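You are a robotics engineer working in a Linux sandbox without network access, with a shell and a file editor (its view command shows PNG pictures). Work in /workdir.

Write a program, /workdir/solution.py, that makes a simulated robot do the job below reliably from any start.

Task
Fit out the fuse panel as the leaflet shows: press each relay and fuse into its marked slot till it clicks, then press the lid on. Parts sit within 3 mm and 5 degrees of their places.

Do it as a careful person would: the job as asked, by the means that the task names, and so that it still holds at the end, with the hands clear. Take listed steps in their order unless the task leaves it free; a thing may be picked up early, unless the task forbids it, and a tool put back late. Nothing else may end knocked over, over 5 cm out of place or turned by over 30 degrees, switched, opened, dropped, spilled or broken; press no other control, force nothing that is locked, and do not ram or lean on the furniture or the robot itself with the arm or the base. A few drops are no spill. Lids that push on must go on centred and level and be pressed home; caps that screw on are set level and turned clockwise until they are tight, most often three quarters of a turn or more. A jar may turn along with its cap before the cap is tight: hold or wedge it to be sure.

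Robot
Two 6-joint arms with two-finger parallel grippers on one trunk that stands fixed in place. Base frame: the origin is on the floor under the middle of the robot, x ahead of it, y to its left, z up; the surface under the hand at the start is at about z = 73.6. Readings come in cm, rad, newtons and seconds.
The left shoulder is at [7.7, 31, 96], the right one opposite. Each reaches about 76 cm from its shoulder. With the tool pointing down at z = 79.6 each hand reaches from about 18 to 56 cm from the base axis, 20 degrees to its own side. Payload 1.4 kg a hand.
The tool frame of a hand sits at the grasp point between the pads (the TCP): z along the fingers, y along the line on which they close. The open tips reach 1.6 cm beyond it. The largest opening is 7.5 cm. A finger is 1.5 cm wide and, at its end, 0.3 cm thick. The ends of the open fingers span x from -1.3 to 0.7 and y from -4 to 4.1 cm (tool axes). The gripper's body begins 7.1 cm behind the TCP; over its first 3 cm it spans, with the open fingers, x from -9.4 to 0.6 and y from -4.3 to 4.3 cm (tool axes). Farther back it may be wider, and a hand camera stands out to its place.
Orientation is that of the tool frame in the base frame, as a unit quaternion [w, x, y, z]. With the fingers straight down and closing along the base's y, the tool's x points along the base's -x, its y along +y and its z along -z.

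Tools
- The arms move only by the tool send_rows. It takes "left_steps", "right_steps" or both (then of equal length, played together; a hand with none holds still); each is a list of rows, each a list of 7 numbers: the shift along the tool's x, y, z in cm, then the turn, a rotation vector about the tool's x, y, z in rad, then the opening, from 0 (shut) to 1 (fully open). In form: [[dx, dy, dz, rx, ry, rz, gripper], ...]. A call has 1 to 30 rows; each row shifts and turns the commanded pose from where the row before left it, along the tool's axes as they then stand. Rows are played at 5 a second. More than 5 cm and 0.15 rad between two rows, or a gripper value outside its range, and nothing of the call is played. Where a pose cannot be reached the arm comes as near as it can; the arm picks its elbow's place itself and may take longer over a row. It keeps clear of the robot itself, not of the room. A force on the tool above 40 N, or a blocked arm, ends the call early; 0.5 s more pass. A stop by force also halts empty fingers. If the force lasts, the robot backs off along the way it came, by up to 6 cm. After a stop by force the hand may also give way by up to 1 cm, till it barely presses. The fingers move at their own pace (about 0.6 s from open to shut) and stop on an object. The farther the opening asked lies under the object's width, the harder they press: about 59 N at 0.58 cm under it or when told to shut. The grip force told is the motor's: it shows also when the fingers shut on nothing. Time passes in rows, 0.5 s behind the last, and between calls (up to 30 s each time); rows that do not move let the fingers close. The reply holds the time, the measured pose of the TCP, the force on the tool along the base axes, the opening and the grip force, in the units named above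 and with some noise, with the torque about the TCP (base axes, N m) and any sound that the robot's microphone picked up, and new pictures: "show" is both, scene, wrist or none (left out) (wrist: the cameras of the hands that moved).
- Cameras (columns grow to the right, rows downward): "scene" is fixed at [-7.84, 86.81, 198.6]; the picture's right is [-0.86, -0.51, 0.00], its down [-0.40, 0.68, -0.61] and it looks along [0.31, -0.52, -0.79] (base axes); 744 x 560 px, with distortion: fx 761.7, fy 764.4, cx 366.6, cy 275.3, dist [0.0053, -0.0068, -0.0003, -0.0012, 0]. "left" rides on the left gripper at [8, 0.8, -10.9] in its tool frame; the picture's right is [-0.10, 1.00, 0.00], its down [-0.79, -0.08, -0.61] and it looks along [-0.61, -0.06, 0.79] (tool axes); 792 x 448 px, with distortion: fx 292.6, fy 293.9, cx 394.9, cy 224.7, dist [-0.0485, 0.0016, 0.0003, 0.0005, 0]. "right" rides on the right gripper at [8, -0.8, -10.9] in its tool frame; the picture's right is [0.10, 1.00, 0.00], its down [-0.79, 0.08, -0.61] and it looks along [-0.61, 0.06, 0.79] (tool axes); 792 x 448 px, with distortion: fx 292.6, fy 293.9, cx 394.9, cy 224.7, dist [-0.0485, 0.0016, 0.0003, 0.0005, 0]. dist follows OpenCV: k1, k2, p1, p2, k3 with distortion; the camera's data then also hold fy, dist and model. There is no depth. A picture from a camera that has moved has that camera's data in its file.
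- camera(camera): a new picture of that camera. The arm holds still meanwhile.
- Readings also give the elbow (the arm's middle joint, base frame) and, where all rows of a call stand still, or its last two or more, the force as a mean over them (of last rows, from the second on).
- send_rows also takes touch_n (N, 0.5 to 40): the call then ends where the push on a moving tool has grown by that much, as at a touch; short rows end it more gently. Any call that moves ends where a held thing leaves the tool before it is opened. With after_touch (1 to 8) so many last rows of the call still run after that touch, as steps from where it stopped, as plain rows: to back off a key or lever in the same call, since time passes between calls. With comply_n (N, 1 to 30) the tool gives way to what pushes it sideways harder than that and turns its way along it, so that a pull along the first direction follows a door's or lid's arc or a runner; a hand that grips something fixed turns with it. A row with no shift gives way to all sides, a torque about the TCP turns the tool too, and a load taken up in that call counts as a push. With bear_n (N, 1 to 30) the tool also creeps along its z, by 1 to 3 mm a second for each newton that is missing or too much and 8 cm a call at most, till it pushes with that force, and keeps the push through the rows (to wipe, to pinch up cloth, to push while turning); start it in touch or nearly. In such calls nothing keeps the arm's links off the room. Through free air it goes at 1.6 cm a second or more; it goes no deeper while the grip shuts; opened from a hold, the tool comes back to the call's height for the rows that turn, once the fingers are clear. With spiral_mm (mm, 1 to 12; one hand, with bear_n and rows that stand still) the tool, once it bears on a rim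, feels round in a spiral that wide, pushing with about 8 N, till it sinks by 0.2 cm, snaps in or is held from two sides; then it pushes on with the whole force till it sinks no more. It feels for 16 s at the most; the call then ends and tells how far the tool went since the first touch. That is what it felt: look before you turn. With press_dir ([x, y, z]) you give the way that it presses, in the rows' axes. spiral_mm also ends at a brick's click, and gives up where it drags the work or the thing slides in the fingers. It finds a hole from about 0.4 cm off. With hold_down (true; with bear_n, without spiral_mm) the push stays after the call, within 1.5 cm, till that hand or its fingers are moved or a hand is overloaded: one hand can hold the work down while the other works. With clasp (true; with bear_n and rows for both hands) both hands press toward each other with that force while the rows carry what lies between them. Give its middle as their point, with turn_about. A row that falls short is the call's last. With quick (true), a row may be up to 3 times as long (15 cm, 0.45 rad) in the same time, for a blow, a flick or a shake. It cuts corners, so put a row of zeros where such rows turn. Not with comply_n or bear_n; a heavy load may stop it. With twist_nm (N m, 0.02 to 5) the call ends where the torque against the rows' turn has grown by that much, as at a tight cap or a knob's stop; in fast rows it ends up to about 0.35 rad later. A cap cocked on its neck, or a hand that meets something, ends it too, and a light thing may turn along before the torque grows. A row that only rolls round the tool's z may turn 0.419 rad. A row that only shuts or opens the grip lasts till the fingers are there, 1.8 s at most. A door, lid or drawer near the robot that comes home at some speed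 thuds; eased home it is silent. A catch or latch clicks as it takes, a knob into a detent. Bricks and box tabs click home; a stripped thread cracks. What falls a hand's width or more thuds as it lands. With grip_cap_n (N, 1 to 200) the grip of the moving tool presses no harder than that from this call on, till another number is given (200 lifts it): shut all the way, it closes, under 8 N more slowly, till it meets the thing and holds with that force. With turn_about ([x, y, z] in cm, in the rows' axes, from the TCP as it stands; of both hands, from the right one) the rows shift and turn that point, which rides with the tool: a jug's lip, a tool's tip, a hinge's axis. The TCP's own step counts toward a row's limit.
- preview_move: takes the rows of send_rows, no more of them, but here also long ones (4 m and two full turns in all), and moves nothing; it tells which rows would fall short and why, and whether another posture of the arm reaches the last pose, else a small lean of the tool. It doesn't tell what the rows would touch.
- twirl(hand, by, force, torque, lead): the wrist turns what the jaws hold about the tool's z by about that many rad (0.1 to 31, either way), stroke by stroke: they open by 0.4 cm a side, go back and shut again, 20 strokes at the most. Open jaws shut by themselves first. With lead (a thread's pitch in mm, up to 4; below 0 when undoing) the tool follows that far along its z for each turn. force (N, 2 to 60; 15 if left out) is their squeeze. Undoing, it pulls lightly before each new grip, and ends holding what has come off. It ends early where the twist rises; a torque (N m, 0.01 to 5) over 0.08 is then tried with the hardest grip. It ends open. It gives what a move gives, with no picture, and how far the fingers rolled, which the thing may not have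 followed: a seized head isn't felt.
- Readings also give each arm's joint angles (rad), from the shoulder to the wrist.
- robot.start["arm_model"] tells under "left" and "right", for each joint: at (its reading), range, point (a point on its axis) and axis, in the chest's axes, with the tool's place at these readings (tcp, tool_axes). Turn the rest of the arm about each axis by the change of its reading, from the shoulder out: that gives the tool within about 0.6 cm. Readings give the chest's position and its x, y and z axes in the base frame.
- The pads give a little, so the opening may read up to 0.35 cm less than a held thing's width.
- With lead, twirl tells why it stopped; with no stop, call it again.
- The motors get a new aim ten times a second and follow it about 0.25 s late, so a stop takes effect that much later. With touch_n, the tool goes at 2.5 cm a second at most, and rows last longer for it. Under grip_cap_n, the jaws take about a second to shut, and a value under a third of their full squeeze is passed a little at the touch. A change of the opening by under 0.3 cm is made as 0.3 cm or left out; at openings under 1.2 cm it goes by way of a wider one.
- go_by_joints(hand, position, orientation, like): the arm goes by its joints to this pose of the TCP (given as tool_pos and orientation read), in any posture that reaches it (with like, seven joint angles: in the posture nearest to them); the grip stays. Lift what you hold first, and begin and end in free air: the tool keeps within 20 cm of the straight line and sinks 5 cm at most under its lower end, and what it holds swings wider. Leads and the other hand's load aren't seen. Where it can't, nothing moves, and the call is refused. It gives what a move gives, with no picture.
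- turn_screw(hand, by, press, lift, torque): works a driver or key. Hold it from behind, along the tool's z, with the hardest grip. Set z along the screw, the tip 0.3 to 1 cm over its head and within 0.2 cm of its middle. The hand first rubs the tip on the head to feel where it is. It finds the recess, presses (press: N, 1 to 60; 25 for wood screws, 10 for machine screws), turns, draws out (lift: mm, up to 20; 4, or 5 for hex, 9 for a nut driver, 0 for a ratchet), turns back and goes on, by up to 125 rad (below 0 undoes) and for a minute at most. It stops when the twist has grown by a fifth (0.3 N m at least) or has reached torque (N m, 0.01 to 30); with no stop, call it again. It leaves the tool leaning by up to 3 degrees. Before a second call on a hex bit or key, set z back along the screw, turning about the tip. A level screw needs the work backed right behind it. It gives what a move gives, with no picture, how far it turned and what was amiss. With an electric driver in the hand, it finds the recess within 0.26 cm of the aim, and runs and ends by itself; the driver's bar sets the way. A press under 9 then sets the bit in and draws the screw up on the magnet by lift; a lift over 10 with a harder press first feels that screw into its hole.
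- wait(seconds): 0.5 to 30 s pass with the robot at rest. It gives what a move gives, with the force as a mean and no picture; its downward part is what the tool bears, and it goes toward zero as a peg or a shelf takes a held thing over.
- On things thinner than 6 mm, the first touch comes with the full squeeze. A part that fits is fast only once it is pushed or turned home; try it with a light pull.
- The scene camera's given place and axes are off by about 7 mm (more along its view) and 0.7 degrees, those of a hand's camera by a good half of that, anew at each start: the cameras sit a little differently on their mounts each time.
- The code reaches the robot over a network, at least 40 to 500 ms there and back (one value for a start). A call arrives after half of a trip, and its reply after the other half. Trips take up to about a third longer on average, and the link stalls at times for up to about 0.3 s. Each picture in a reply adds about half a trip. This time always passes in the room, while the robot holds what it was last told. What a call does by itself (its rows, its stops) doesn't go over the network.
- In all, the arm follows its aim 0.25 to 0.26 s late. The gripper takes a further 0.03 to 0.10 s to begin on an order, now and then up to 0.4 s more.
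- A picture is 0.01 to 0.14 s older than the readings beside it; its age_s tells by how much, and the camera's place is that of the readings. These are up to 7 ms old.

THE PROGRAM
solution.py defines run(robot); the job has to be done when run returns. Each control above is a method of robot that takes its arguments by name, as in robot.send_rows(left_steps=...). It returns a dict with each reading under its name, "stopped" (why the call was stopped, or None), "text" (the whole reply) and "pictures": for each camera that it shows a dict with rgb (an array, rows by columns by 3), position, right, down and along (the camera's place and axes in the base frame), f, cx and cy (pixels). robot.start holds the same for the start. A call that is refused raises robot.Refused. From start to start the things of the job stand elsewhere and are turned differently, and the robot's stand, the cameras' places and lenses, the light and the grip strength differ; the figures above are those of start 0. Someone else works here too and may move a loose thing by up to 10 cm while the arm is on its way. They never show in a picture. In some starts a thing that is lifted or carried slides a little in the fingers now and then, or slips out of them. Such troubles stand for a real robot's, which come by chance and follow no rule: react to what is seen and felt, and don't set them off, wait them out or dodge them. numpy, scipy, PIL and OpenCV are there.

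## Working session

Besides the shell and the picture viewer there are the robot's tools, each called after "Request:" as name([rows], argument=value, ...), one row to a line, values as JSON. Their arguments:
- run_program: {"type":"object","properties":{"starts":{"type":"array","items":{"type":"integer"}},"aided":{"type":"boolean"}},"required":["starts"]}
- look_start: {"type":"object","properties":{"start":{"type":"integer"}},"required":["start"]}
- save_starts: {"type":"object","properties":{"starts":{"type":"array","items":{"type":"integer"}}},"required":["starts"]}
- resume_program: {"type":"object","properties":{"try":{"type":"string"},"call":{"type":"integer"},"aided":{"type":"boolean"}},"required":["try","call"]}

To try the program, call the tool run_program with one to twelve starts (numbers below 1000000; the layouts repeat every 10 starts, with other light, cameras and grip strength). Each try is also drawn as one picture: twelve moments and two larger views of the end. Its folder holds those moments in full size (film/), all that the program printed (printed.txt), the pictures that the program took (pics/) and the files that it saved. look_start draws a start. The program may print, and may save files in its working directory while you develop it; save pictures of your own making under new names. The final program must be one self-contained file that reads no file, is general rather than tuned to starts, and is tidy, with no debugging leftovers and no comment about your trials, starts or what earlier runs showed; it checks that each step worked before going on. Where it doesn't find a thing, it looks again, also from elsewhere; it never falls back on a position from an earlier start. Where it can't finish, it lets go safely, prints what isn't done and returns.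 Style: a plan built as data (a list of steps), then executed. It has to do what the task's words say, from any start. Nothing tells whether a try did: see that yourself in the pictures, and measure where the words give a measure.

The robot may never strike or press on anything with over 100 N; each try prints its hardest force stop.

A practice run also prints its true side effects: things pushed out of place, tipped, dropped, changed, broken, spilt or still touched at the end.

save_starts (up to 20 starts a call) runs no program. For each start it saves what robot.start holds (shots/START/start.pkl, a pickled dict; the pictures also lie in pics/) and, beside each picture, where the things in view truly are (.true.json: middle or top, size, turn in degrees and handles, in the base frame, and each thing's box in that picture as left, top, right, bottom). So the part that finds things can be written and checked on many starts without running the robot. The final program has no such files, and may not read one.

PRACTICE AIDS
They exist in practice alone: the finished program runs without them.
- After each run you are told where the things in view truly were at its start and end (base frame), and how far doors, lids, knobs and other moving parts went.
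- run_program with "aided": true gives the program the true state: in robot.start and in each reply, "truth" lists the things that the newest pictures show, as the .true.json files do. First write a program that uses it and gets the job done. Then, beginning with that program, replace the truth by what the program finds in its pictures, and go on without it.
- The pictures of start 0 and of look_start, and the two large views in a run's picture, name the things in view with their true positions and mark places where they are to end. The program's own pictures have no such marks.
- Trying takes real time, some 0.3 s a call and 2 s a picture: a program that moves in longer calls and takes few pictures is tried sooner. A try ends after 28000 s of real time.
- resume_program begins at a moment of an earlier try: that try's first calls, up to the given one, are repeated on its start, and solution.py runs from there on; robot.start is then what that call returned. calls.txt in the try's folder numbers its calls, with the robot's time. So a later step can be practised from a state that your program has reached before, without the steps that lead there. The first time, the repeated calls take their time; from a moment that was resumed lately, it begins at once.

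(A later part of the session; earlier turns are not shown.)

```bash
cd /workdir && cat src/80_moving.py src/86_planning.py
```

```text
# ---------------------------------------------------------------- moving about

BENCH_UNDER_CHEST = 22.0


class Mover:
    """Takes the hands from place to place, clear of everything known."""

    def __init__(self, robot):
        self.robot = robot
        chest = frame(np.transpose(robot.start["chest axes"]), robot.start["chest position"])
        self.arms = [Arm(robot, name, chest) for name in ("left", "right")]
        self.random = np.random.default_rng(0)
        hands = [apply(arm.pose, CORNERS * 12) for arm in self.arms]
        self.bench = Bench(chest[2, 3] - BENCH_UNDER_CHEST, chest, hands)
        self.parking = {arm: self.drawn_in(arm, arm.joints[0]) for arm in self.arms}

    def drawn_in(self, arm, swing):
        place = arm.kin.base * [1, 1, 0] + 19 * heading(swing) + (self.bench.level + 28) * UP
        return arm.kin.within(arm.kin.solve(frame(tool_axes(swing, 0.0), place)), 0.12)

    def choose_parking(self):
        """An idle arm waits as far out to its side as there is room."""
        obstacles = self.bench.without()
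        for arm, swing in product(self.arms, np.arange(-0.3, 1.2, 0.15)):
            posture = self.drawn_in(arm, swing * np.sign(arm.kin.base[1]))
            centres, radii = arm.balls(posture, FULL_OPENING)
            if (obstacles.distance(centres) - radii).min() > 2:
                self.parking[arm] = posture

    def partner(self, arm):
        return self.arms[arm is self.arms[0]]

    def partner_balls(self, arm, parked=True):
        other = self.partner(arm)
        posture = self.parking[other] if parked else other.posture
        centres, radii = other.balls(posture, other.opening)
        hand = apply(other.kin.forward(posture), [[0, 0, -2], [-4.4, 0, -8], [7, 0, -11.5]])
        return np.vstack([hand, centres[radii > 3.5]]), np.append([6, 7.5, 4], radii[radii > 3.5]) + 2

    def park(self, arm):
        if np.abs(arm.posture - self.parking[arm]).max() > 0.1:
            self.travel(arm, self.parking[arm], alone=False)

    def route(self, arm, goal, obstacles):
        """Postures that lead to the goal: up, across by way of a free posture, and down."""
        kin, start = arm.kin, arm.posture
        other = self.partner_balls(arm, parked=False)
        ends = kin.forward(np.array([start, goal]))
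        lifted = kin.solve(raised(ends[:, None], np.array([0, 3, 6, 10, 15, 22])))
        first, last = np.repeat(lifted[0], 6, axis=0), np.tile(lifted[1], (6, 1))
        best = (np.inf, np.inf, None)
        for spread in (0, 0.15, 0.15, 0.3, 0.3, 0.3, 0.3, 0.5, 0.5, 0.5, 0.5, 0.5, 0.7, 0.7, 0.7, 0.7):
            middle = (first + last) / 2 + spread * self.random.normal(size=first.shape)
            inner = [kin.within(posture, 0.12) for posture in (first, middle, last)]
            corners = np.array(np.broadcast_arrays(start, *inner, goal))
            way = np.vstack([np.linspace(a, b, n) for a, b, n in zip(corners, corners[1:], (6, 16, 16, 6))])
            tool = kin.forward(way)
            centres, radii = arm.balls(way, arm.width)
            room = np.minimum(obstacles.clearance(arm, way, max(arm.width, arm.opening), other),
                              (centres[..., 2] - radii).min(axis=-1) - self.bench.level)
            cost = np.abs(np.diff(corners, axis=0) * [1.5, 1.5, 1, 1, 1, 0.7]).max(axis=-1).sum(axis=0)
            if arm.load:
                load = apply(tool @ arm.hold, arm.load.shape.points)
                gaps = [obstacles.distance(load), obstacles.trunk_distance(load), load[..., 2] - self.bench.level]
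                room = np.minimum(room, np.min(gaps, axis=(0, -1)))
                cost += 8 * (not arm.load.small) * (1 - (tool @ arm.hold)[..., 2, 2].min(axis=0))
                cost += 3 * (look_up(self.bench.inland, tool[..., :3, 3]) < 6).mean(axis=0)
            moved = [length(centres - centres[end]).min(axis=-1) for end in (0, -1)]
            wanted = np.minimum(np.minimum(room[0] + 0.25 * moved[0], room[-1] + 0.25 * moved[1]) - 0.2, 2.5)
            lack = np.maximum(wanted - room, 0).max(axis=0)
            cost += 4 * lack + 20 * np.maximum(np.minimum(wanted, 0.8) - room, 0).max(axis=0)
            choice = cost.argmin()
            if cost[choice] < best[0]:
                best = cost[choice], lack[choice], corners[1:, choice]
            if best[1] < 0.3:
                break
        if best[1] > 2:
            raise Setback(f"the {arm.name} arm has no free way")
        return best[2]

    def travel(self, arm, goal, beside=None, alone=True, **options):
        if alone:
            self.park(self.partner(arm))
        postures = self.route(arm, goal, self.bench.without(arm.load, beside))
        arm.follow(arm.reading_at(postures), **options)
# ---------------------------------------------------------------- planning

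FINGER_ROOM = 1.4
SLOT_ROOM = 0.9
LID_STROKE = 3.0  # So short that the fingertips stay on the lid even if it does not follow them.
TIP_CORNERS = np.array([[0.7, 0, 1.6], [-0.8, 0, 1.6]])
HALF_TURNS = level_pose(np.array([0, np.pi]))


def grasps(shape):
    """The tool poses, in the thing's frame, by which it may be held. Those that reach farthest hold it short of its middle."""
    pitches = np.radians([12, 24, 34, 42, 48, 53, 57, 61, 64, 68, 78, 90, 102, 115, 124, 130, 137])
    pitches = [*-pitches[:3], 0, *pitches[:10]] if shape is LID else [*-pitches, 0, *pitches]
    yaw, pitch = grid(np.arange(0, 4, 2 if shape is FUSE else 1) * np.pi / 2, pitches).T
    axes = tool_axes(yaw, pitch)
    if shape is FUSE:
        tips = heading(yaw) * (np.sign(pitch) * (0.4 - 0.75 * np.abs(np.cos(pitch))))[:, None]
        return frame(axes, tips - axes @ TIP_CORNERS.mean(axis=0))
    short = np.interp(np.abs(pitch), np.radians([53, 64, 78]), [0, 0.6, 0])[:, None] * shape.grip[1] * [1, 1, 0]
    return frame(axes, shape.grip[0] - axes[..., 2] * (short + [1, 1, 1.4 if shape is LID else 1]))


def grip_width(shape, grasp=frame()):
    return 2 * shape.grip[1] @ np.abs(grasp[:3, 1])


def finger_room(thing):
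    return SLOT_ROOM if thing.seated else FINGER_ROOM


@dataclass
class Move:
    """The arm takes the thing by that tool pose in its frame, and brings it to the goal pose."""

    cost: float
    action: str = ""
    thing: Thing = None
    arm: Arm = None
    grasp: np.ndarray = None
    goal: np.ndarray = None


class Planner(Finder):
    """Chooses how to take a thing, and where to put it down on its way."""

    def __init__(self, robot):
        super().__init__(robot)
        self.failed = {arm: [] for arm in self.arms}

    def effort(self, tools, obstacles, opening, hover):
        """How awkward the tool poses are for each arm (last axis); infinite where they cannot be taken."""
        costs = np.full((len(tools), 2), np.inf)
        for side, arm in enumerate(self.arms):
            postures = arm.kin.solve(self.bench.over(tools[:, None], np.array([0, hover])))
            margins, other = arm.kin.margin(postures).min(axis=1), self.partner_balls(arm)
            reached = np.flatnonzero(margins > 0.016)
            for first in range(0, len(reached), 500):
                some = reached[first:first + 500]
                centres, radii = arm.balls(postures[some, 0], opening)
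                above = (centres[..., 2] - radii - 0.5 * (radii > 1.5)).min(axis=1) > self.bench.level - 0.1
                room = obstacles.clearance(arm, postures[some], opening, other).min(axis=1)
                cost = 0.08 / margins[some] + 0.3 / np.maximum(room + 0.25, 0.01) + 6 * np.maximum(tools[some, 2, 2] + 0.6, 0)
                cost += sum(2 * np.exp(-length(postures[some, 0] - bad) ** 2 / 0.05) for bad in self.failed[arm])
                costs[some, side] = np.where(above & (room > -0.1), cost, np.inf)
        return costs

    def grasp_effort(self, shape, poses, obstacles, room=FINGER_ROOM):
        """The effort for each pose of the thing, each grasp and each arm."""
        holds = grasps(shape)
        up = poses[:, None, 2:3, :3] @ holds[:, :3, :3]
        pose, grasp = np.nonzero((np.abs(up[..., 0, 1]) < 0.1) & (up[..., 0, 2] < -0.4) & (up[..., 0, 0] < 0.7))
        costs = np.full((len(poses), len(holds), 2), np.inf, np.float32)
        costs[pose, grasp] = self.effort(poses[pose] @ holds[grasp], obstacles, grip_width(shape) + room, shape.hover)
        return costs

    def stops(self, shape, obstacles, count=22):
        """Poses in which a thing can be put down with room to spare, spread over the reach of the arms."""
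        radius = length(shape.points).max()
        spots = grid(np.arange(-10, 70, 2), np.arange(-90, 90, 2), [self.bench.level])
        reach = np.min([length((spots - arm.kin.base)[:, :2]) for arm in self.arms], axis=0)
        free = np.minimum(obstacles.flat[..., 0], self.bench.inland - 4 * (shape is not LID))
        room = look_up(free, spots) - min(radius, 8)
        spots, room = (values[(room > 2) & (reach < 51 + radius)] for values in (spots, room))
        chosen, apart = [], np.full(len(spots), 99.0)
        for _ in range(min(count, len(spots))):
            chosen.append(np.argmax(apart * np.minimum(room, 6)))
            apart = np.minimum(apart, length(spots - spots[chosen[-1]]))
        spot, turn, rest = grid(range(len(chosen)), range(16), range(1 if shape is FUSE else len(shape.rests))).astype(int).T
        poses = level_pose((turn + spot / count) * np.pi / 8, spots[chosen][spot]) @ shape.rests[rest]
        return poses[look_up(free, apply(poses, shape.points)).min(axis=-1) > 1.5]

    def may_be_tilted(self, thing, obstacles):
        points = apply(thing.pose, thing.shape.points)
        return look_up(obstacles.flat, points)[:, 0].min() < 0.3 or points[:, 2].min() > self.bench.level + 0.5

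    def blocker(self, shape, seat):
        """A loose part that has to go, to make room for the hand at the seat."""
        parts = [None, *(thing for thing in self.bench.things if thing.small and not thing.seated)]
        for count, part in enumerate(parts, 1):
            if np.isfinite(self.grasp_effort(shape, seat[None], self.bench.without(*parts[:count]), 0.3).min()):
                return part
        return None

    def outlook(self, thing, seat, obstacles, regrasps=True):
        """The goals for the held thing, the two seats first, and the effort to go by each goal, grasp and arm."""
        shape, seats = thing.shape, seat @ HALF_TURNS
        fitting = 2 * self.grasp_effort(shape, seats, obstacles, 0.3)
        if not regrasps:
            return seats, fitting
        stops, to_go = self.stops(shape, obstacles), fitting.min(axis=0)
        handling = self.grasp_effort(shape, stops, obstacles)
        detour = 1.5 + 0.004 * (length(stops[:, :3, 3] - thing.place) + length((stops - seat)[:, :3, 3]))
        for _ in range(4):
            by_stop = handling + ((handling + to_go).min(axis=(1, 2)) + detour)[:, None, None]
            to_go = np.minimum(to_go, by_stop.min(axis=0, initial=np.inf))
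        return np.concatenate([seats, stops]), np.concatenate([fitting, by_stop])

    def plan_carry(self, thing, seat, direct=True):
        """The first move on the easiest way to the seat, over any number of regrasps."""
        obstacles = self.bench.without(thing)
        taking = self.grasp_effort(thing.shape, thing.pose[None], obstacles, finger_room(thing))[0]
        if np.isinf(taking.min()):
            return Move(np.inf)
        tilted = self.may_be_tilted(thing, obstacles) and not thing.seated
        for regrasps in (False, True):
            goals, efforts = self.outlook(thing, seat, obstacles, regrasps)
            totals = taking + efforts + 3 * (tilted & (goals[:, 2, :3] @ thing.pose[2, :3] < 0.9))[:, None, None]
            totals[:2] += 9 * tilted if direct else np.inf
            if totals.min() < 2.5:
                break
        goal, grasp, side = np.unravel_index(totals.argmin(), totals.shape)
        return Move(totals.min(), "fit" if goal < 2 else "carry", thing, self.arms[side], grasps(thing.shape)[grasp], goals[goal])

    def plan_put_down(self, arm):
        """Where the held thing is best put: back in its place, or else near it."""
        thing, obstacles = arm.load, self.bench.without(arm.load)
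        stops = np.concatenate([thing.pose[None], self.stops(thing.shape, obstacles)])
        costs = self.effort(stops @ inverse(arm.hold), obstacles, arm.width + FINGER_ROOM, 3)[:, self.arms.index(arm)]
        costs[0] += 9 * self.may_be_tilted(thing, obstacles)
        costs += 0.02 * length(difference(thing.pose, stops) * [1, 1, 1, 10, 10, 10])
        return Move(costs.min(), "put_down", thing, arm, inverse(arm.hold), stops[costs.argmin()])

    def plan_push(self, thing):
        """How a thing that stands in its seat is best taken, from as nearly above as can be, to be pushed home."""
        holds = grasps(thing.shape)
        costs = self.grasp_effort(thing.shape, thing.pose[None], self.bench.without(thing), finger_room(thing))[0]
        costs = costs + 3 * (1 + holds[:, 2, 2:3])
        grasp, side = np.unravel_index(costs.argmin(), costs.shape)
        return Move(costs.min(), "push", thing, self.arms[side], holds[grasp], thing.pose)

    def way_home(self, thing, obstacles):
        """A chart of how far the thing has to be dragged, round the others, to be within easy reach."""
        points = MAP_ORIGIN + 2 * CELL * np.stack(np.meshgrid(*(np.arange(size // 2) for size in MAP_SIZE)), axis=-1)
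        reach = np.min([length(points - arm.kin.base[:2]) for arm in self.arms], axis=0)
        room, inland = obstacles.flat[::2, ::2, 0], self.bench.inland[::2, ::2]
        toll = (0.5 + 1.5 * (room < 2) + 6 * (room < 1.2) + 9 * (inland == 0) + np.clip(reach - 66, 0, 9) / 6).astype(np.float32)
        way = np.where((reach < 50) & (room > 4) & (inland > 12), 0, 999).astype(np.float32)
        for step in range(120):
            kernel = cv2.getStructuringElement(cv2.MORPH_CROSS if step % 2 else cv2.MORPH_RECT, (3, 3))
            way = np.minimum(way, cv2.erode(way, kernel) + toll * (1 if step % 2 else 1.4))
        return cv2.resize(way, MAP_SIZE)

    def touches(self, thing, arm):
        """Tool poses in which the fingertips rest on the thing's top, and that place."""
        inset = np.maximum(thing.shape.half - 2.5, 0)
        top = apply(thing.pose, np.clip(apply(inverse(thing.pose), arm.kin.base), -inset, inset))
        top[2] = apply(thing.pose, thing.shape.corners[0])[:, 2].max()
        yaws = np.arange(0, 2 * np.pi, 0.13)
        yaw, lean, roll = np.vstack([grid(yaws, np.arange(-0.55, 0.7, 0.1), [0]),
                                     grid(yaws, np.arange(0.5, 1.15, 0.1), [-1.2, 1.2])]).T
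        axes = tool_axes(yaw, lean) @ rot(np.outer(roll, UP))
        tips = np.swapaxes(axes @ TIP_CORNERS.T, 1, 2)
        lowest = np.average(tips, axis=1, weights=np.broadcast_to(np.exp(-10 * tips[..., 2:]), tips.shape))
        outward = unit((top - arm.kin.base) * [1, 1, 0])
        return frame(axes, top - lowest + 0.3 * np.abs(axes[:, 2, 1:2]) * UP + 0.15 * outward), top

    def slides(self, thing, top, obstacles, to_go):
        """The free ways to slide the thing about a point of its top, as steps, and how much is left to do after each."""
        turns = [0] if thing.shape is LID else [0, -0.45, 0.45, -0.9, 0.9]
        distance, direction, turn = grid([1, 2.5, 4.5, 7, 10, 14], np.arange(24) * np.pi / 12, turns).T
        shares = np.linspace(0, 1, 13)[:, None]
        slides = level_pose(shares * turn, top + (shares * distance)[..., None] * heading(direction)) @ frame(origin=-top)
        room = look_up(np.minimum(obstacles.flat[..., 0], self.bench.inland), apply(slides @ thing.pose, thing.shape.points))
        crowding = np.maximum(0.5 - room, 0).sum(axis=-1)
        free = crowding.max(axis=0) <= crowding[0] + 0.5
        slides, ends, way = slides[:, free], slides[-1, free] @ thing.pose, self.way_home(thing, obstacles)
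        gain = look_up(way, thing.place) - look_up(way, ends[:, :3, 3])
        after = (2 * self.grasp_effort(thing.shape, ends, obstacles) + 0.3 * to_go).min(axis=(1, 2))
        after = np.minimum(after, np.where(gain > 1, 9, np.inf))
        return slides, after - 0.1 * np.minimum(gain, 30) + (0.03 * distance + np.abs(turn))[free]

    def plan_drag(self, thing, seat):
        """The fingertips bear on the thing behind its middle, so that it does not tip, and slide it nearer."""
        obstacles, best = self.bench.without(thing), Move(np.inf)
        to_go = self.outlook(thing, seat, obstacles)[1].min(axis=0)
        for side, arm in enumerate(self.arms):
            tools, top = self.touches(thing, arm)
            tools = tools[np.isfinite(self.effort(raised(tools, 0.4), self.bench.without(), 0.9, 3)[:, side])]
            if not len(tools) or np.isinf(to_go.min()):
                continue
            slides, after = self.slides(thing, top, obstacles, to_go - to_go.min())
            pulls = unit(apply(slides[-1], top) - top)
            behind = 0.5 * pulls * np.minimum(1 / np.abs(pulls @ thing.pose[:3, :3] / thing.shape.half).max(axis=1, keepdims=True), 1.6)
            behind *= 1.35 if thing.shape is RELAY else 1
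            starting = self.effort(tools, obstacles, 0.9, 3)[:, side] + np.abs(tools[:, 2, 1]) + self.random.uniform(0, 1, len(tools))
            for tool in tools[np.argsort(starting)[:25]]:
                usable = np.flatnonzero(np.isfinite(after) & ((slides[-1, :, 0, 1] == 0) | (abs(tool[2, 1]) < 0.1)))
                usable = usable[np.argsort(after[usable])[:60]]
                ways = slides[::6, usable] @ shifted(tool, -behind[usable])
                efforts = self.effort(ways.reshape(-1, 4, 4), obstacles, 0.9, 3)[:, side].reshape(3, -1)
                costs = 5 + to_go.min() + abs(tool[2, 1]) + after[usable] + 2 * efforts.mean(axis=0)
                if costs.min(initial=np.inf) < best.cost:
                    goals = slides[:, usable[costs.argmin()]] @ thing.pose
                    goals = goals[thing.small | (length(goals[:, :3, 3] - thing.place) < LID_STROKE)]
                    best = Move(costs.min(), "drag", thing, arm, inverse(thing.pose) @ ways[0, costs.argmin()], goals[-1])
        return best

    def plan_topple(self, thing):
        """A fuse that stands on edge is laid flat by a stroke of the fingertips across its top."""
        moves = []
        for (side, arm), way in product(enumerate(self.arms), np.outer([-2, 2], thing.pose[:3, 0])):
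            tools = shifted(self.touches(thing, arm)[0], -way - 0.8 * UP)
            costs = self.effort(tools, self.bench.without(), 0.9, 3) + self.effort(shifted(tools, 1.7 * way), self.bench.without(thing), 0.9, 3)
            costs = costs[:, side] + np.abs(tools[:, 2, 1]) + np.abs(tools[:, :3, 0] @ way)
            moves.append(Move(costs.min(), "topple", thing, arm, inverse(thing.pose) @ tools[costs.argmin()], shifted(thing.pose, 1.7 * way)))
        return min(moves, key=lambda move: move.cost)
```

```bash
cd /workdir && cat src/90_handling.py src/94_fitting.py
```

```text
# ---------------------------------------------------------------- handling

DRAG_SLIP = 0.055


class Handler(Planner):
    """Picks things up, puts them down and drags them."""

    def hover(self, arm, pose, height):
        """Goes to that height over the tool pose, and gives the view from there."""
        goal = self.bench.over(pose, height)
        self.travel(arm, arm.kin.solve(goal), still=1, show="wrist")
        view = arm.look()
        arm.anchor()
        if length(difference(goal, arm.pose)[:3]) > 2.5:
            raise Setback(f"something holds the {arm.name} arm back")
        return view

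    def approach(self, move, opening, height):
        move.arm.opening = opening
        self.confirm(move.thing, self.hover(move.arm, move.thing.pose @ move.grasp, height))

    def settle(self, arm, pose, tolerance, tries=3):
        """Corrects the tool's place till it is within the tolerance along each of its axes."""
        for _ in range(tries):
            if np.all(np.abs(difference(pose, arm.pose)[:3]) < tolerance):
                break
            arm.slide(pose, 0.3)

    def rise(self, arm, height=5.0):
        """Lifts the hand as far as it can reach, up to that height. Tells whether it has come free."""
        poses = self.bench.over(arm.pose, np.linspace(height, 1, 5))
        goal = poses[np.argmax(arm.kin.margin(arm.kin.solve(poses)) > 0.01)]
        arm.slide(goal)
        if length(difference(goal, arm.pose)[:3]) > 1.5:
            arm.anchor()
        return length(difference(goal, arm.pose)[:3]) < 2.5

    def grip(self, move):
        """Shuts the fingers on the thing and notes how it sits between them. Close looks help only from above."""
        arm, thing, shape = move.arm, move.thing, move.thing.shape
        from_above = (thing.pose @ move.grasp)[2, 0] > -0.5
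        self.approach(move, grip_width(shape) + finger_room(thing), shape.hover)
        arm.slide(raised(thing.pose @ move.grasp, 1.4), still=1, show="wrist" if from_above else "none")
        if from_above:
            self.refine(thing, arm.look(), 0.45)
        self.settle(arm, thing.pose @ move.grasp, [0.17, 0.25, 0.2])
        off, thing.lost = difference(thing.pose @ move.grasp, arm.pose), True
        if length(off[:3]) > 0.6:
            raise Setback(f"something keeps the fingers from the {thing.kind}")
        arm.set_opening(0, show="wrist")
        if not -0.4 < arm.width - grip_width(shape, move.grasp) < 0.08:
            thing.seated = False
            raise Setback(f"the fingers missed the {thing.kind}")
        view, hold = arm.look(), inverse(nudge(move.grasp, off * [1, 0, 1, 0, 1, 0]))
        if from_above and self.hidden(thing, view) == 0 and shape is not LID:
            pose, _ = snap(view, shape.grip, view.tool @ hold, level_spread(thing.pose, 0.15, 0.01), 0.3, held=True)
            hold = inverse(view.tool) @ pose
        arm.load, arm.hold, arm.imprint, thing.lost = thing, hold, Imprint(view, shape, hold), False
        return view

    def pull_out(self, arm):
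        """Pulls harder and harder, till the held thing comes out of its seat."""
        thing, tool, point = arm.load, arm.pose, arm.hold[:3, 3]
        thing.seated = False
        for force in range(3, 30, 3):
            arm.ramp((arm.pushing(raised(tool, 0.3), force * UP, point), 3))
            if (arm.pose_under(force * UP, point) - tool)[2, 3] > 1:
                return
        thing.seated = True
        self.let_go(arm, 0.6)
        raise Setback(f"the {thing.kind} is stuck")

    def pick(self, move):
        view = self.grip(move)
        if move.thing.seated:
            self.pull_out(move.arm)
        self.rise(move.arm, move.thing.shape.hover)
        if self.hidden(move.thing, view):
            move.arm.imprint = Imprint(move.arm.look(), move.thing.shape, move.arm.hold)

    def bring(self, arm, pose, height):
        """Carries the held thing to over that pose. Gives the view from there, and whether the thing has slid."""
        view = self.hover(arm, pose @ inverse(arm.hold), height)
        if abs(arm.width - arm.imprint.width) > 0.4:
            raise Setback(f"the {arm.load.kind} has slipped")
        slide = arm.imprint.slide(view)
        if slide is not None:
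            arm.hold = slide @ arm.hold
            arm.imprint = Imprint(view, arm.load.shape, arm.hold)
        return view, slide is not None

    def let_go(self, arm, room=FINGER_ROOM):
        arm.load = None
        arm.set_opening(arm.width + room)
        self.rise(arm)

    def put_down(self, move):
        arm, thing, pose = move.arm, move.thing, move.goal
        self.bring(arm, pose, thing.shape.hover - 2)
        tool = pose @ inverse(arm.hold)
        arm.slide(raised(tool, 0.4))
        arm.ramp((arm.pushing(tool, -1.5 * UP, arm.hold[:3, 3]), 4))
        thing.pose = shifted(pose, ((arm.pose @ arm.hold)[:3, 3] - pose[:3, 3]) * [1, 1, 0])
        self.let_go(arm)

    def carry(self, move):
        self.pick(move)
        self.put_down(move)

    def drag(self, move):
        """Goes slowly, as joints that trail their commands would lift the tips."""
        arm, thing = move.arm, move.thing
        self.approach(move, 1.2 if abs((thing.pose @ move.grasp)[2, 1]) < 0.1 else 0.0, 3)
        step, shares = difference(thing.pose, move.goal), np.linspace(0, 1, 41)
        turns = np.abs(np.diff(arm.kin.solve(nudge(thing.pose, np.outer(shares, step)) @ move.grasp), axis=0)).max(axis=1)
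        rows = np.append(0, np.cumsum(np.maximum(turns / 0.018, length(step[:3]) / 20)))
        shares = np.interp([0, 0, 0.3, *np.arange(1, rows[-1] + 1)], rows, shares)
        tools, bearing = nudge(thing.pose, np.outer(shares, step)) @ move.grasp, 8 if thing.shape is LID else 4
        self.settle(arm, raised(tools[0], 0.4), 0.2)
        arm.ramp((arm.pushing(tools[0], -0.7 * bearing * UP), 4))
        arm.stroke(tools, bearing * (0.3 * unit(move.goal[:3, 3] - thing.place) - UP))
        arm.ramp((arm.pushing(arm.pose_under(-bearing * UP), -2 * UP), 2))
        thing.pose = shifted(move.goal, (arm.pose - tools[-1] - DRAG_SLIP * (move.goal - thing.pose))[:3, 3] * [1, 1, 0])
        self.rise(arm, 3.5)
        thing.lost = thing.shape is LID
        if not thing.lost:
            arm.set_opening(FULL_OPENING - 2, show="wrist")
            self.confirm(thing, arm.look())

    def topple(self, move):
        self.approach(move, 0.0, 3)
        move.thing.lost = True
        for pose in move.thing.pose, move.goal:
            move.arm.slide(pose @ move.grasp, 0.2)
        self.rise(move.arm)
# ---------------------------------------------------------------- fitting

BEATS = np.arange(25)
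ZIGZAG = np.transpose([0.36 * np.sin(BEATS * np.pi / 12), 0.24 * np.sin(BEATS * np.pi / 3) * np.minimum(1, (25 - BEATS) / 6)])
STIR = np.sqrt(np.sin(np.pi * BEATS / 24.001))[:, None] * heading(1.05 * BEATS)[:, :2]
# Each rub: its shifts, and the side force for each cm of them that makes the soft joints follow against friction.
PART_RUBS = [(ZIGZAG, (1, 5)), (-ZIGZAG, (2.5, 6)), (0.35 * STIR, 4), (1.5 * ZIGZAG, (1, 5))]
LID_RUBS = [(0.5 * STIR, 0), (0.8 * STIR, 1), (1.1 * STIR, 1)]
# Each push: its force, how far the part is rocked, and how high above its seat the part may be after it.
PUSHES = [(8, 0, 1.05), (13, 0, 0.95), (18, 0, 0.85), (23, 0, 0.8), (22, 0.06, 0.8), (22, -0.06, 0.8)]


class Fitter(Handler):
    """Presses parts into their slots and the lid onto the panel."""

    def seen_seat(self, arm, view, seat):
        """The seat as the hand's own camera places it."""
        clear = view.clear.copy()
        boxes = [apply(thing.pose, thing.shape.corners[0] * 1.1) for thing in self.bench.things if thing.seated]
        for box in (*boxes, *apply(view.tool @ arm.hold, arm.load.shape.corners + 0.1 * CORNERS)):
            fill_hull(clear, view.project(box), 0)
        local, share, information = self.marks.align(view, inverse(view.pose) @ self.panel.pose, clear)
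        prior = np.diag(np.array([0.3, 0.3, 0.2, 0.005, 0.005, 0.005]) ** -2)
        off = np.linalg.solve(information + prior, information @ difference(self.panel.pose, view.pose @ local))
        if share < 0.5 or length(off[:3]) > 1.2:
            return seat
        return nudge(self.panel.pose, off) @ inverse(self.panel.pose) @ seat

    def rub(self, arm, seat, shifts, firmness):
        """Slides the held thing about on the mouth of its seat. Gives the seat as it lies if the thing has caught in it."""
        point = apply(arm.hold, arm.load.shape.points[:, 2].min() * UP)
        mouth = raised(seat, SEAT_DEPTH) @ inverse(arm.hold)
        self.settle(arm, raised(mouth, 0.4), [0.2, 0.1, 0.2], 2)
        arm.stroke(shifted(mouth, shifts @ seat[:3, :2].T), (shifts * firmness) @ seat[:3, :2].T - 2.5 * UP, point)
        return shifted(seat, (apply(arm.pose_under(-2.5 * UP, point), point) - apply(mouth, point)) * [1, 1, 0])

    def bear_down(self, arm, seat, force):
        """Pushes the held thing toward the seat; gives how far it still is above it."""
        point = arm.hold[:3, 3]
        arm.ramp((arm.pushing(raised(seat, 0.6 * (force > 6)) @ inverse(arm.hold), -force * UP, point), 3))
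        return apply(arm.pose_under(-force * UP, point), point)[2] - seat[2, 3]

    def press(self, arm, seat, strength=1.0):
        """Pushes harder and harder, as long as the held thing sinks, till it clicks. Tells whether it has gone in."""
        lid, heights = arm.load.shape is LID, []
        with suppress(Setback):
            for force, tilt, highest in PUSHES:
                place = nudge(seat, np.append([0, 0, 0], (0 if lid else tilt) * arm.hold[1, :3]))
                heights.append(self.bear_down(arm, place, strength * force))
                if arm.clicked or not -0.9 < heights[-1] < (0.7 if lid else highest):
                    break
        heights.append(self.bear_down(arm, place, 4))
        entered = heights[-1] < 1 and (arm.clicked or -0.9 < min(heights[-2:]) < (0.4 if lid else 0.8))
        if entered:
            self.bear_down(arm, place, 0.5)
        return entered

    def leave_seated(self, arm, seat):
        thing = arm.load
        thing.pose, thing.seated = raised(seat, 0 if arm.clicked else 0.4), True
        try:
            self.let_go(arm, 0.6)
        finally:
            thing.clicked = arm.clicked

    def doubt(self, arm):
        """A thing that twice would not go in may be the wrong way round: a relay by a quarter turn."""
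        thing = arm.load
        thing.doubts += 1
        if thing.doubts > 1 and thing.shape is RELAY:
            thing.pose, arm.hold = thing.pose @ level_pose(np.pi / 2), arm.hold @ level_pose(np.pi / 2)
        thing.lost = thing.doubts % 2 == 1

    def insert(self, arm, goal, view):
        """Feels the held thing into its seat and presses it. Tells whether it has gone in; then it is left there."""
        lid = arm.load.shape is LID
        seat = goal if lid else self.seen_seat(arm, view, goal)
        arm.clicked, arm.load.pushes, entered = False, 0, False
        try:
            entered = any(self.press(arm, self.rub(arm, seat, *rub)) for rub in (LID_RUBS if lid else PART_RUBS))
            if not entered and not self.rise(arm):
                entered = self.bear_down(arm, seat, 0.5) < 1.5
        finally:
            if entered or arm.clicked:
                self.leave_seated(arm, goal)
        return not arm.load

    def fit(self, move):
        """A thing that has slid in the fingers would sit askew, so it is put down to be taken afresh."""
        arm, thing, from_slot = move.arm, move.thing, move.thing.seated
        self.pick(move)
        view, has_slid = self.bring(arm, move.goal, thing.shape.hover)
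        thing.slides += has_slid
        if has_slid and thing.slides < 5 and not from_slot:
            self.put_down(self.plan_put_down(arm))
        elif not self.insert(arm, move.goal, view):
            if from_slot:
                self.insert(arm, thing.pose, self.bring(arm, thing.pose, thing.shape.hover)[0])
            else:
                self.doubt(arm)
            raise Setback(f"the {thing.kind} does not go in")

    def push(self, move):
        """Takes a thing that has gone in without a click afresh, and presses harder."""
        arm, thing = move.arm, move.thing
        arm.clicked = False
        self.grip(move)
        thing.pushes += 1
        seat = raised(move.goal, -0.4)
        try:
            self.press(arm, shifted(seat, (arm.pose @ arm.hold - seat)[:3, 3] * [1, 1, 0]), 1.4)
        finally:
            self.leave_seated(arm, seat)
        if not thing.clicked:
            raise Setback(f"the {thing.kind} does not click")
```

```bash
cd /workdir && cat src/99_run.py src/zz_dev.py build.py
```

```text
# ---------------------------------------------------------------- the job

ATTEMPTS = 20
SLOTS = list(np.ndindex(3, 5))


class Worker(Fitter):
    """Does the steps of the job, planning anew after each move and each setback."""

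    def __init__(self, robot):
        super().__init__(robot)
        self.upset = False

    def loose(self, kind=None):
        return [thing for thing in self.bench.things if thing.shape in (FUSE, RELAY, LID)
                and not thing.seated and kind in (None, thing.kind)]

    def recover(self):
        """Gets the hands empty and off the work."""
        for arm in self.arms:
            thing = arm.load
            if arm.adrift:
                arm.anchor()
            if thing and arm.width < 0.5:
                thing.pose = shifted(thing.pose, (arm.pose[:3, 3] - thing.place) * [1, 1, 0])
                thing.lost, arm.load = True, None
            if arm.load:
                self.rise(arm)
                self.make(self.plan_put_down(arm))
            elif arm.pose[2, 3] < self.bench.level + 11:
                self.let_go(arm, FINGER_ROOM * (arm.opening < arm.width - 0.3))
        self.upset = any(arm.adrift for arm in self.arms)

    def persist(self, next_move):
        """Makes move after move, till there is no next one."""
        reason, self.failed = "it is out of sight or reach", {arm: [] for arm in self.arms}
        for _ in range(ATTEMPTS):
            try:
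                if self.upset:
                    self.recover()
                move = next_move()
                if move is None:
                    return
                if np.isinf(move.cost):
                    break
                self.make(move)
            except Setback as setback:
                self.upset, reason = True, setback
        raise Setback(reason)

    def make(self, move):
        """Makes the move. The posture in which it fails is shunned from then on."""
        start = move.thing.pose
        try:
            getattr(self, move.action)(move)
        except Setback:
            self.failed[move.arm].append(move.arm.kin.solve((move.goal if move.arm.load else start) @ move.grasp))
            raise

    def find_lost(self):
        for thing in self.loose():
            if thing.lost:
                self.search(thing)

    def seat(self, row, column):
        return self.panel.pose @ frame(origin=slot_centre(row, column) + (FUSE if row else RELAY).half * UP)

    def plan_move(self, things, seat, direct=True):
        """The easiest move that brings one of the things nearer to the seat. Dragging is a last resort."""
        moves = [self.plan_carry(thing, seat, direct) for thing in things]
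        if all(move.cost > 9 for move in moves):
            moves += [self.plan_topple(thing) if thing.on_edge else self.plan_drag(thing, seat) for thing in things if not thing.seated]
        return min(moves, key=lambda move: move.cost, default=Move(np.inf))

    def plan_aside(self, thing):
        """A move that takes the thing to a handy place on the bench."""
        return self.plan_move([thing], self.seat(1, 2), direct=False)

    def gather(self):
        """Brings in the parts that could not be grasped where they lie once the panel is full, as far as it can."""
        full = Thing("parts", Shape(((0, 0, 1), (6, 10.5, 1.6))), self.panel.pose)

        def next_move():
            self.find_lost()
            self.bench.things.append(full)
            awkward = [thing for thing in self.loose() if thing.shape is not LID
                       and np.isinf(self.grasp_effort(thing.shape, thing.pose[None], self.bench.without(thing)).min())]
            self.bench.things.remove(full)
            awkward.sort(key=lambda thing: min(length(thing.place - arm.kin.base) for arm in self.arms))
            return next((move for move in map(self.plan_aside, awkward) if np.isfinite(move.cost)), None)

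        with suppress(Setback):
            self.persist(next_move)

    def occupant(self, kind, seat):
        return next((thing for thing in self.bench.things
                     if thing.seated and thing.shape is shape_of(kind) and length(thing.place - seat[:3, 3]) < PITCH / 2), None)

    def plan_rejection(self, thing):
        """A thing that will not click is taken out again. A pale relay may have been mistaken for the other kind."""
        thing.pushes = 0
        for other in self.loose():
            if {thing.kind, other.kind} == {"FAN", "MAIN"}:
                thing.kind, other.kind = other.kind, thing.kind
                break
        return self.plan_aside(thing)

    def plan_install(self, kind, seat, twin=None):
        """The next move toward filling the seat, if any.

        Where the hand has no room at the seat for a fuse as it comes off the bench, the fuse goes into the other
        slot of its rating first, and is taken from there anew.
        """
        thing = self.occupant(kind, seat)
        if thing:
            return None if thing.clicked else self.plan_push(thing) if thing.pushes < 2 else self.plan_rejection(thing)
        self.find_lost()
        if not self.loose(kind):
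            self.search(Thing(kind, shape_of(kind), self.panel.pose))
        things, blocker = self.loose(kind), self.blocker(shape_of(kind), seat)
        if blocker:
            return self.plan_aside(blocker)
        if things and twin is not None and np.isinf(self.outlook(things[0], seat, self.bench.without())[1][2:]).all():
            return self.plan_install(kind, twin) or self.plan_carry(self.occupant(kind, twin), seat)
        return self.plan_move(things, seat)

    def fill_slot(self, row, column):
        """Also fills an earlier slot again that has given up its part for this one."""
        kind, seat = LEAFLET[row][column], self.seat(row, column)
        twin = next((slot for slot in SLOTS if LEAFLET[slot[0]][slot[1]] == kind and slot != (row, column)), None)
        self.persist(lambda: self.plan_install(kind, seat, twin and self.seat(*twin)))
        if twin and twin < (row, column):
            self.persist(lambda: self.plan_install(kind, self.seat(*twin)))

    def close_lid(self):
        self.persist(lambda: self.plan_install("lid", raised(self.panel.pose, LID.half[2] - SEAT_DEPTH)))

    def withdraw(self):
        for arm in self.arms:
            self.persist(lambda: self.park(arm))


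@dataclass(frozen=True)
class Step:
    """A step is begun only when all steps of the earlier stages are done, unless it is always due."""

    stage: int
    title: str
    action: callable
    arguments: tuple = ()
    always: bool = False


PLAN = [
    Step(0, "find the panel", Worker.find_panel),
    Step(1, "look over the bench", Worker.survey),
    Step(2, "learn the arms' errors", Worker.learn_errors),
    Step(3, "find the parts", Worker.take_stock),
    Step(4, "bring the parts within reach", Worker.gather),
    *(Step(5, f"fit {LEAFLET[row][column]} into slot {column + 1} of row {row + 1}", Worker.fill_slot, (row, column))
      for row, column in SLOTS),
    Step(6, "press the lid on", Worker.close_lid),
    Step(7, "take the hands away", Worker.withdraw, always=True),
]


def execute(worker, plan):
    """Does the steps stage by stage; one that fails gets a second go at the end of its stage. Gives what is left, and why."""
    undone = dict.fromkeys(plan, "an earlier step is not done")
    for step in sorted(2 * plan, key=lambda step: step.stage):
        if step in undone and (step.always or all(other.stage >= step.stage for other in undone)):
            try:
                step.action(worker, *step.arguments)
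                del undone[step]
            except Setback as setback:
                undone[step] = setback
    return undone


def run(robot):
    for step, reason in execute(Worker(robot), PLAN).items():
        print(f"Not done: {step.title} ({reason}).")
# ---- DEV
cv2.setNumThreads(1)
import pickle, time, traceback, functools, os, glob, io
np.set_printoptions(precision=2, suppress=True, linewidth=220)
LOGF = open('log.txt', 'w')
CALLS = []; VIEWS = []; MOVES = []; W = None; TRUTH = {}; QUIET = []; SETBACKS = []
DEG = np.array([1, 1, 1, 57.3, 57.3, 57.3])
def log(*a): print(f'[{len(CALLS)} {CALLS[-1][1].get("clock", 0) if CALLS else 0:.0f}s]', *a, file=LOGF, flush=True)
class Spy:
    def __init__(s, robot): s.r = robot; s.start = robot.start; s.Refused = robot.Refused
    def send_rows(s, **kw): return s.note(kw, s.r.send_rows(**kw))
    def go_by_joints(s, **kw): return s.note(kw, s.r.go_by_joints(**kw))
    def note(s, kw, r):
        CALLS.append((kw, {k: v for k, v in r.items() if k not in ('pictures', 'text')}))
        extra = [l for l in r['text'].split('\n') if not l.startswith(('left_', 'right_', 'chest', 'clock', 'left joints', 'right joints', 'stops so far'))]
        if r['stopped'] or extra: log('  !!', r['stopped'], extra)
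        if os.path.exists('/workdir/STOP') or r['clock'] > s.start['clock'] + float(OPT.get('cap', 2400)) or len(SETBACKS) > int(OPT.get('setbacks', 20)): raise KeyboardInterrupt
        return r
    def __getattr__(s, n): return getattr(s.r, n)
def hook(cls, name, pre=False):
    def deco(f):
        old = globals()[name] if cls is None else getattr(cls, name)
        def safe(*a, **k):
            try: f(*a, **k)
            except Exception: log('hook', traceback.format_exc())
        @functools.wraps(old)
        def new(*a, **k):
            if pre: safe(*a, **k)
            r = old(*a, **k)
            if not pre: safe(r, *a, **k)
            return r
        if cls is None: globals()[name] = new
        else: setattr(cls, name, new)
    return deco
after = hook
def before(cls, name): return hook(cls, name, True)
Thing.rest = property(lambda s: np.argmax(s.shape.rests[:, 2, :3] @ s.pose[2, :3]))
SHAPES = [PANEL, FUSE, RELAY, LID, *STANDS]
def lean_of(T): return round(np.degrees(np.arctan2(-T[2, 0], -T[2, 2])))
def true_near(p):
    T = [t for t in CALLS[-1][1].get('truth', []) if t['name'] in ('relay', 'maxi fuse', 'fuse panel lid')]
    t = min(T, key=lambda t: length(np.array(t['centre']) - p), default=None)
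    return t and (t['centre'], t['yaw'], t['tilt'])
@after(View, '__init__')
def _(r, v, picture, arm):
    v.call = len(CALLS)
    v.rec = dict(call=v.call, arm=arm.name, trail=v.trail, width=v.width, errors=arm.errors.copy(), load=arm.load and arm.load.kind, hold=arm.hold, snaps=[],
                 things=W and [(t.kind, SHAPES.index(t.shape), t.pose, t.seated) for t in W.bench.things])
    VIEWS.append(v.rec)
@after(None, 'snap')
def _(r, view, shape, guess, spread, reach=.45, held=False):
    if not W.views and not QUIET:
        view.rec['snaps'].append((next(i for i, s in enumerate(SHAPES) if any((b == shape).all() for b in s.boxes)), guess, spread, reach, held, *r))
        log('    snap', view.call, 'held' * held, difference(guess, r[0]) * DEG, f'{r[1]:.2f}')
@after(Arm, 'play')
def _(r, arm, commands, **k): MOVES.append((len(CALLS), arm.name, np.array(commands), arm.joints))
@after(Observer, 'take_in')
def _(r, s, *a):
    off = np.array([difference(s.panel.pose, v.pose @ v.sighting[0]) for v in s.views if v.sighting]) * DEG
    log('calib', [sum(v.arm is a and bool(v.sighting) for v in s.views) for a in s.arms], s.panel.place, np.degrees(rotvec(s.panel.pose)[2:]), 'rms', np.sqrt((off ** 2).mean(0)))
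@after(Finder, 'spot')
def _(r, s, t, *a, **k):
    QUIET.clear(); r.colour > .3 and log('  spot', t.kind, np.array([r.colour, r.overall, r.clarity]), r.pose[:3, 3], Thing('', t.shape, r.pose).rest)
@before(Finder, 'spot')
def _(*a): QUIET.append(1)
@before(Worker, 'make')
def _(s, m):
    if m.thing: log('MOVE', m.action, m.thing.kind, m.arm.name, f'{m.cost:.1f}', 'lean', lean_of(m.thing.pose @ m.grasp), lean_of(m.goal @ m.grasp), 'X' * int(abs(m.grasp[1, 1]) < .5), m.thing.place, m.goal[:3, 3], 'rest', m.thing.rest)
@after(Handler, 'settle')
def _(r, s, arm, pose, *a): log('    settled', difference(pose, arm.pose) * DEG)
@after(Handler, 'pick')
def _(r, s, m): log('  picked', m.arm.width, difference(inverse(m.grasp), m.arm.hold) * DEG)
@after(Fitter, 'seen_seat')
def _(r, s, arm, view, seat): log('  seat', difference(seat, r) * DEG)
@after(Fitter, 'rub')
def _(r, s, arm, seat, *sh): log('  rub', difference(seat, r)[:2], true_near(seat[:3, 3]))
@after(Fitter, 'bear_down')
def _(r, s, arm, seat, force): log('  bear', force, f'{r:.2f}', difference(seat, arm.pose @ arm.hold) * DEG, arm.reply[arm.name + '_wrist_force'], true_near(seat[:3, 3]))
@after(Imprint, 'slide')
def _(r, s, view):
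    view.rec['imprint'] = s.pivot
    if r is not None: log('  SLID', apply(r, s.pivot) - s.pivot, np.degrees(rotvec(r))[1:2])
@after(Setback, '__init__')
def _(r, e, *a): log('SETBACK', *a); SETBACKS.append(a)
NAMED = dict(PANEL=PANEL, FUSE=FUSE, RELAY=RELAY, LID=LID, S0=STANDS[0], S1=STANDS[1], **{k: v for k, v in globals().items() if isinstance(v, type) and v.__module__ == Arm.__module__})
class Saver(pickle.Pickler):
    def persistent_id(s, o):
        if isinstance(o, Spy): return 'robot'
        if isinstance(o, PanelPrint): return 'marks'
        if isinstance(o, (type, Shape)): return next((k for k, v in NAMED.items() if v is o), None)
class Loader(pickle.Unpickler):
    def persistent_load(s, k): return PanelPrint(LEAFLET) if k == 'marks' else NAMED[k]
def dump(robot): pickle.dump(dict(start=robot.start, calls=CALLS, views=VIEWS, moves=MOVES), open('log.pkl', 'wb'))
def run(robot):
    global W
    t = time.time(); NAMED['robot'] = spy = Spy(robot); first = 0
    cache = f"/workdir/cache/{os.getcwd().split('start')[-1]}.pkl"
    try:
        if OPT.get('state') or (OPT.get('cache') and os.path.exists(cache)):
            first, W = Loader(open(OPT.get('state') or cache, 'rb')).load()
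            if not OPT.get('state'):
                for a in W.arms: a.joints = a.command = a.nominal.rest; a.take(robot.start); a.opening = FULL_OPENING
            if OPT.get('fresh'):
                for a in W.arms: a.take(robot.start); a.command = a.joints; a.opening = min(a.width, 7.5); a.anchor()
        else: W = Worker(spy)
        def wrap(i, step):
            def act(w, *a):
                if i >= 4: Saver(open(f'state{i}_{len(CALLS)}.pkl', 'wb')).dump((i, W)); dump(robot)
                log('STEP', i, step.title)
                try: getattr(W, step.action.__name__)(*a)
                except Setback as e: log('NOT DONE', step.title, e); raise
                if i == 3: Saver(open(cache, 'wb')).dump((4, W))
            return Step(step.stage, step.title, act, step.arguments, step.always)
        ex = 'experiment' in globals()
        plan = [wrap(i, s) for i, s in enumerate(PLAN) if i >= first and (i < 4 or not ex and i in eval(OPT.get('steps', 'range(99)')))]
        for step, reason in execute(W, plan).items(): print(f"Not done: {step.title} ({reason}).")
        if ex: experiment(W)
    except BaseException: log(traceback.format_exc()); print(traceback.format_exc()[-400:])
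    log('END real', round(time.time() - t), 'cpu', round(time.process_time()), 'MB', __import__('resource').getrusage(0).ru_maxrss >> 10)
    dump(robot)
import sys,glob
files=[f for f in sorted(glob.glob('/workdir/src/[0-9]*.py'))]+[a for a in sys.argv[1:] if a.endswith('.py')]
parts=[open(f).read().strip('\n') for f in files]
if 'dev' in sys.argv: parts+=['OPT = '+repr(dict(a.split('=') for a in sys.argv if '=' in a)),open('/workdir/src/zz_dev.py').read()]
s='\n\n\n'.join(parts)+'\n'
compile(s,'solution.py','exec'); open('/workdir/solution.py','w').write(s); print(len(s.splitlines()),'lines')
```

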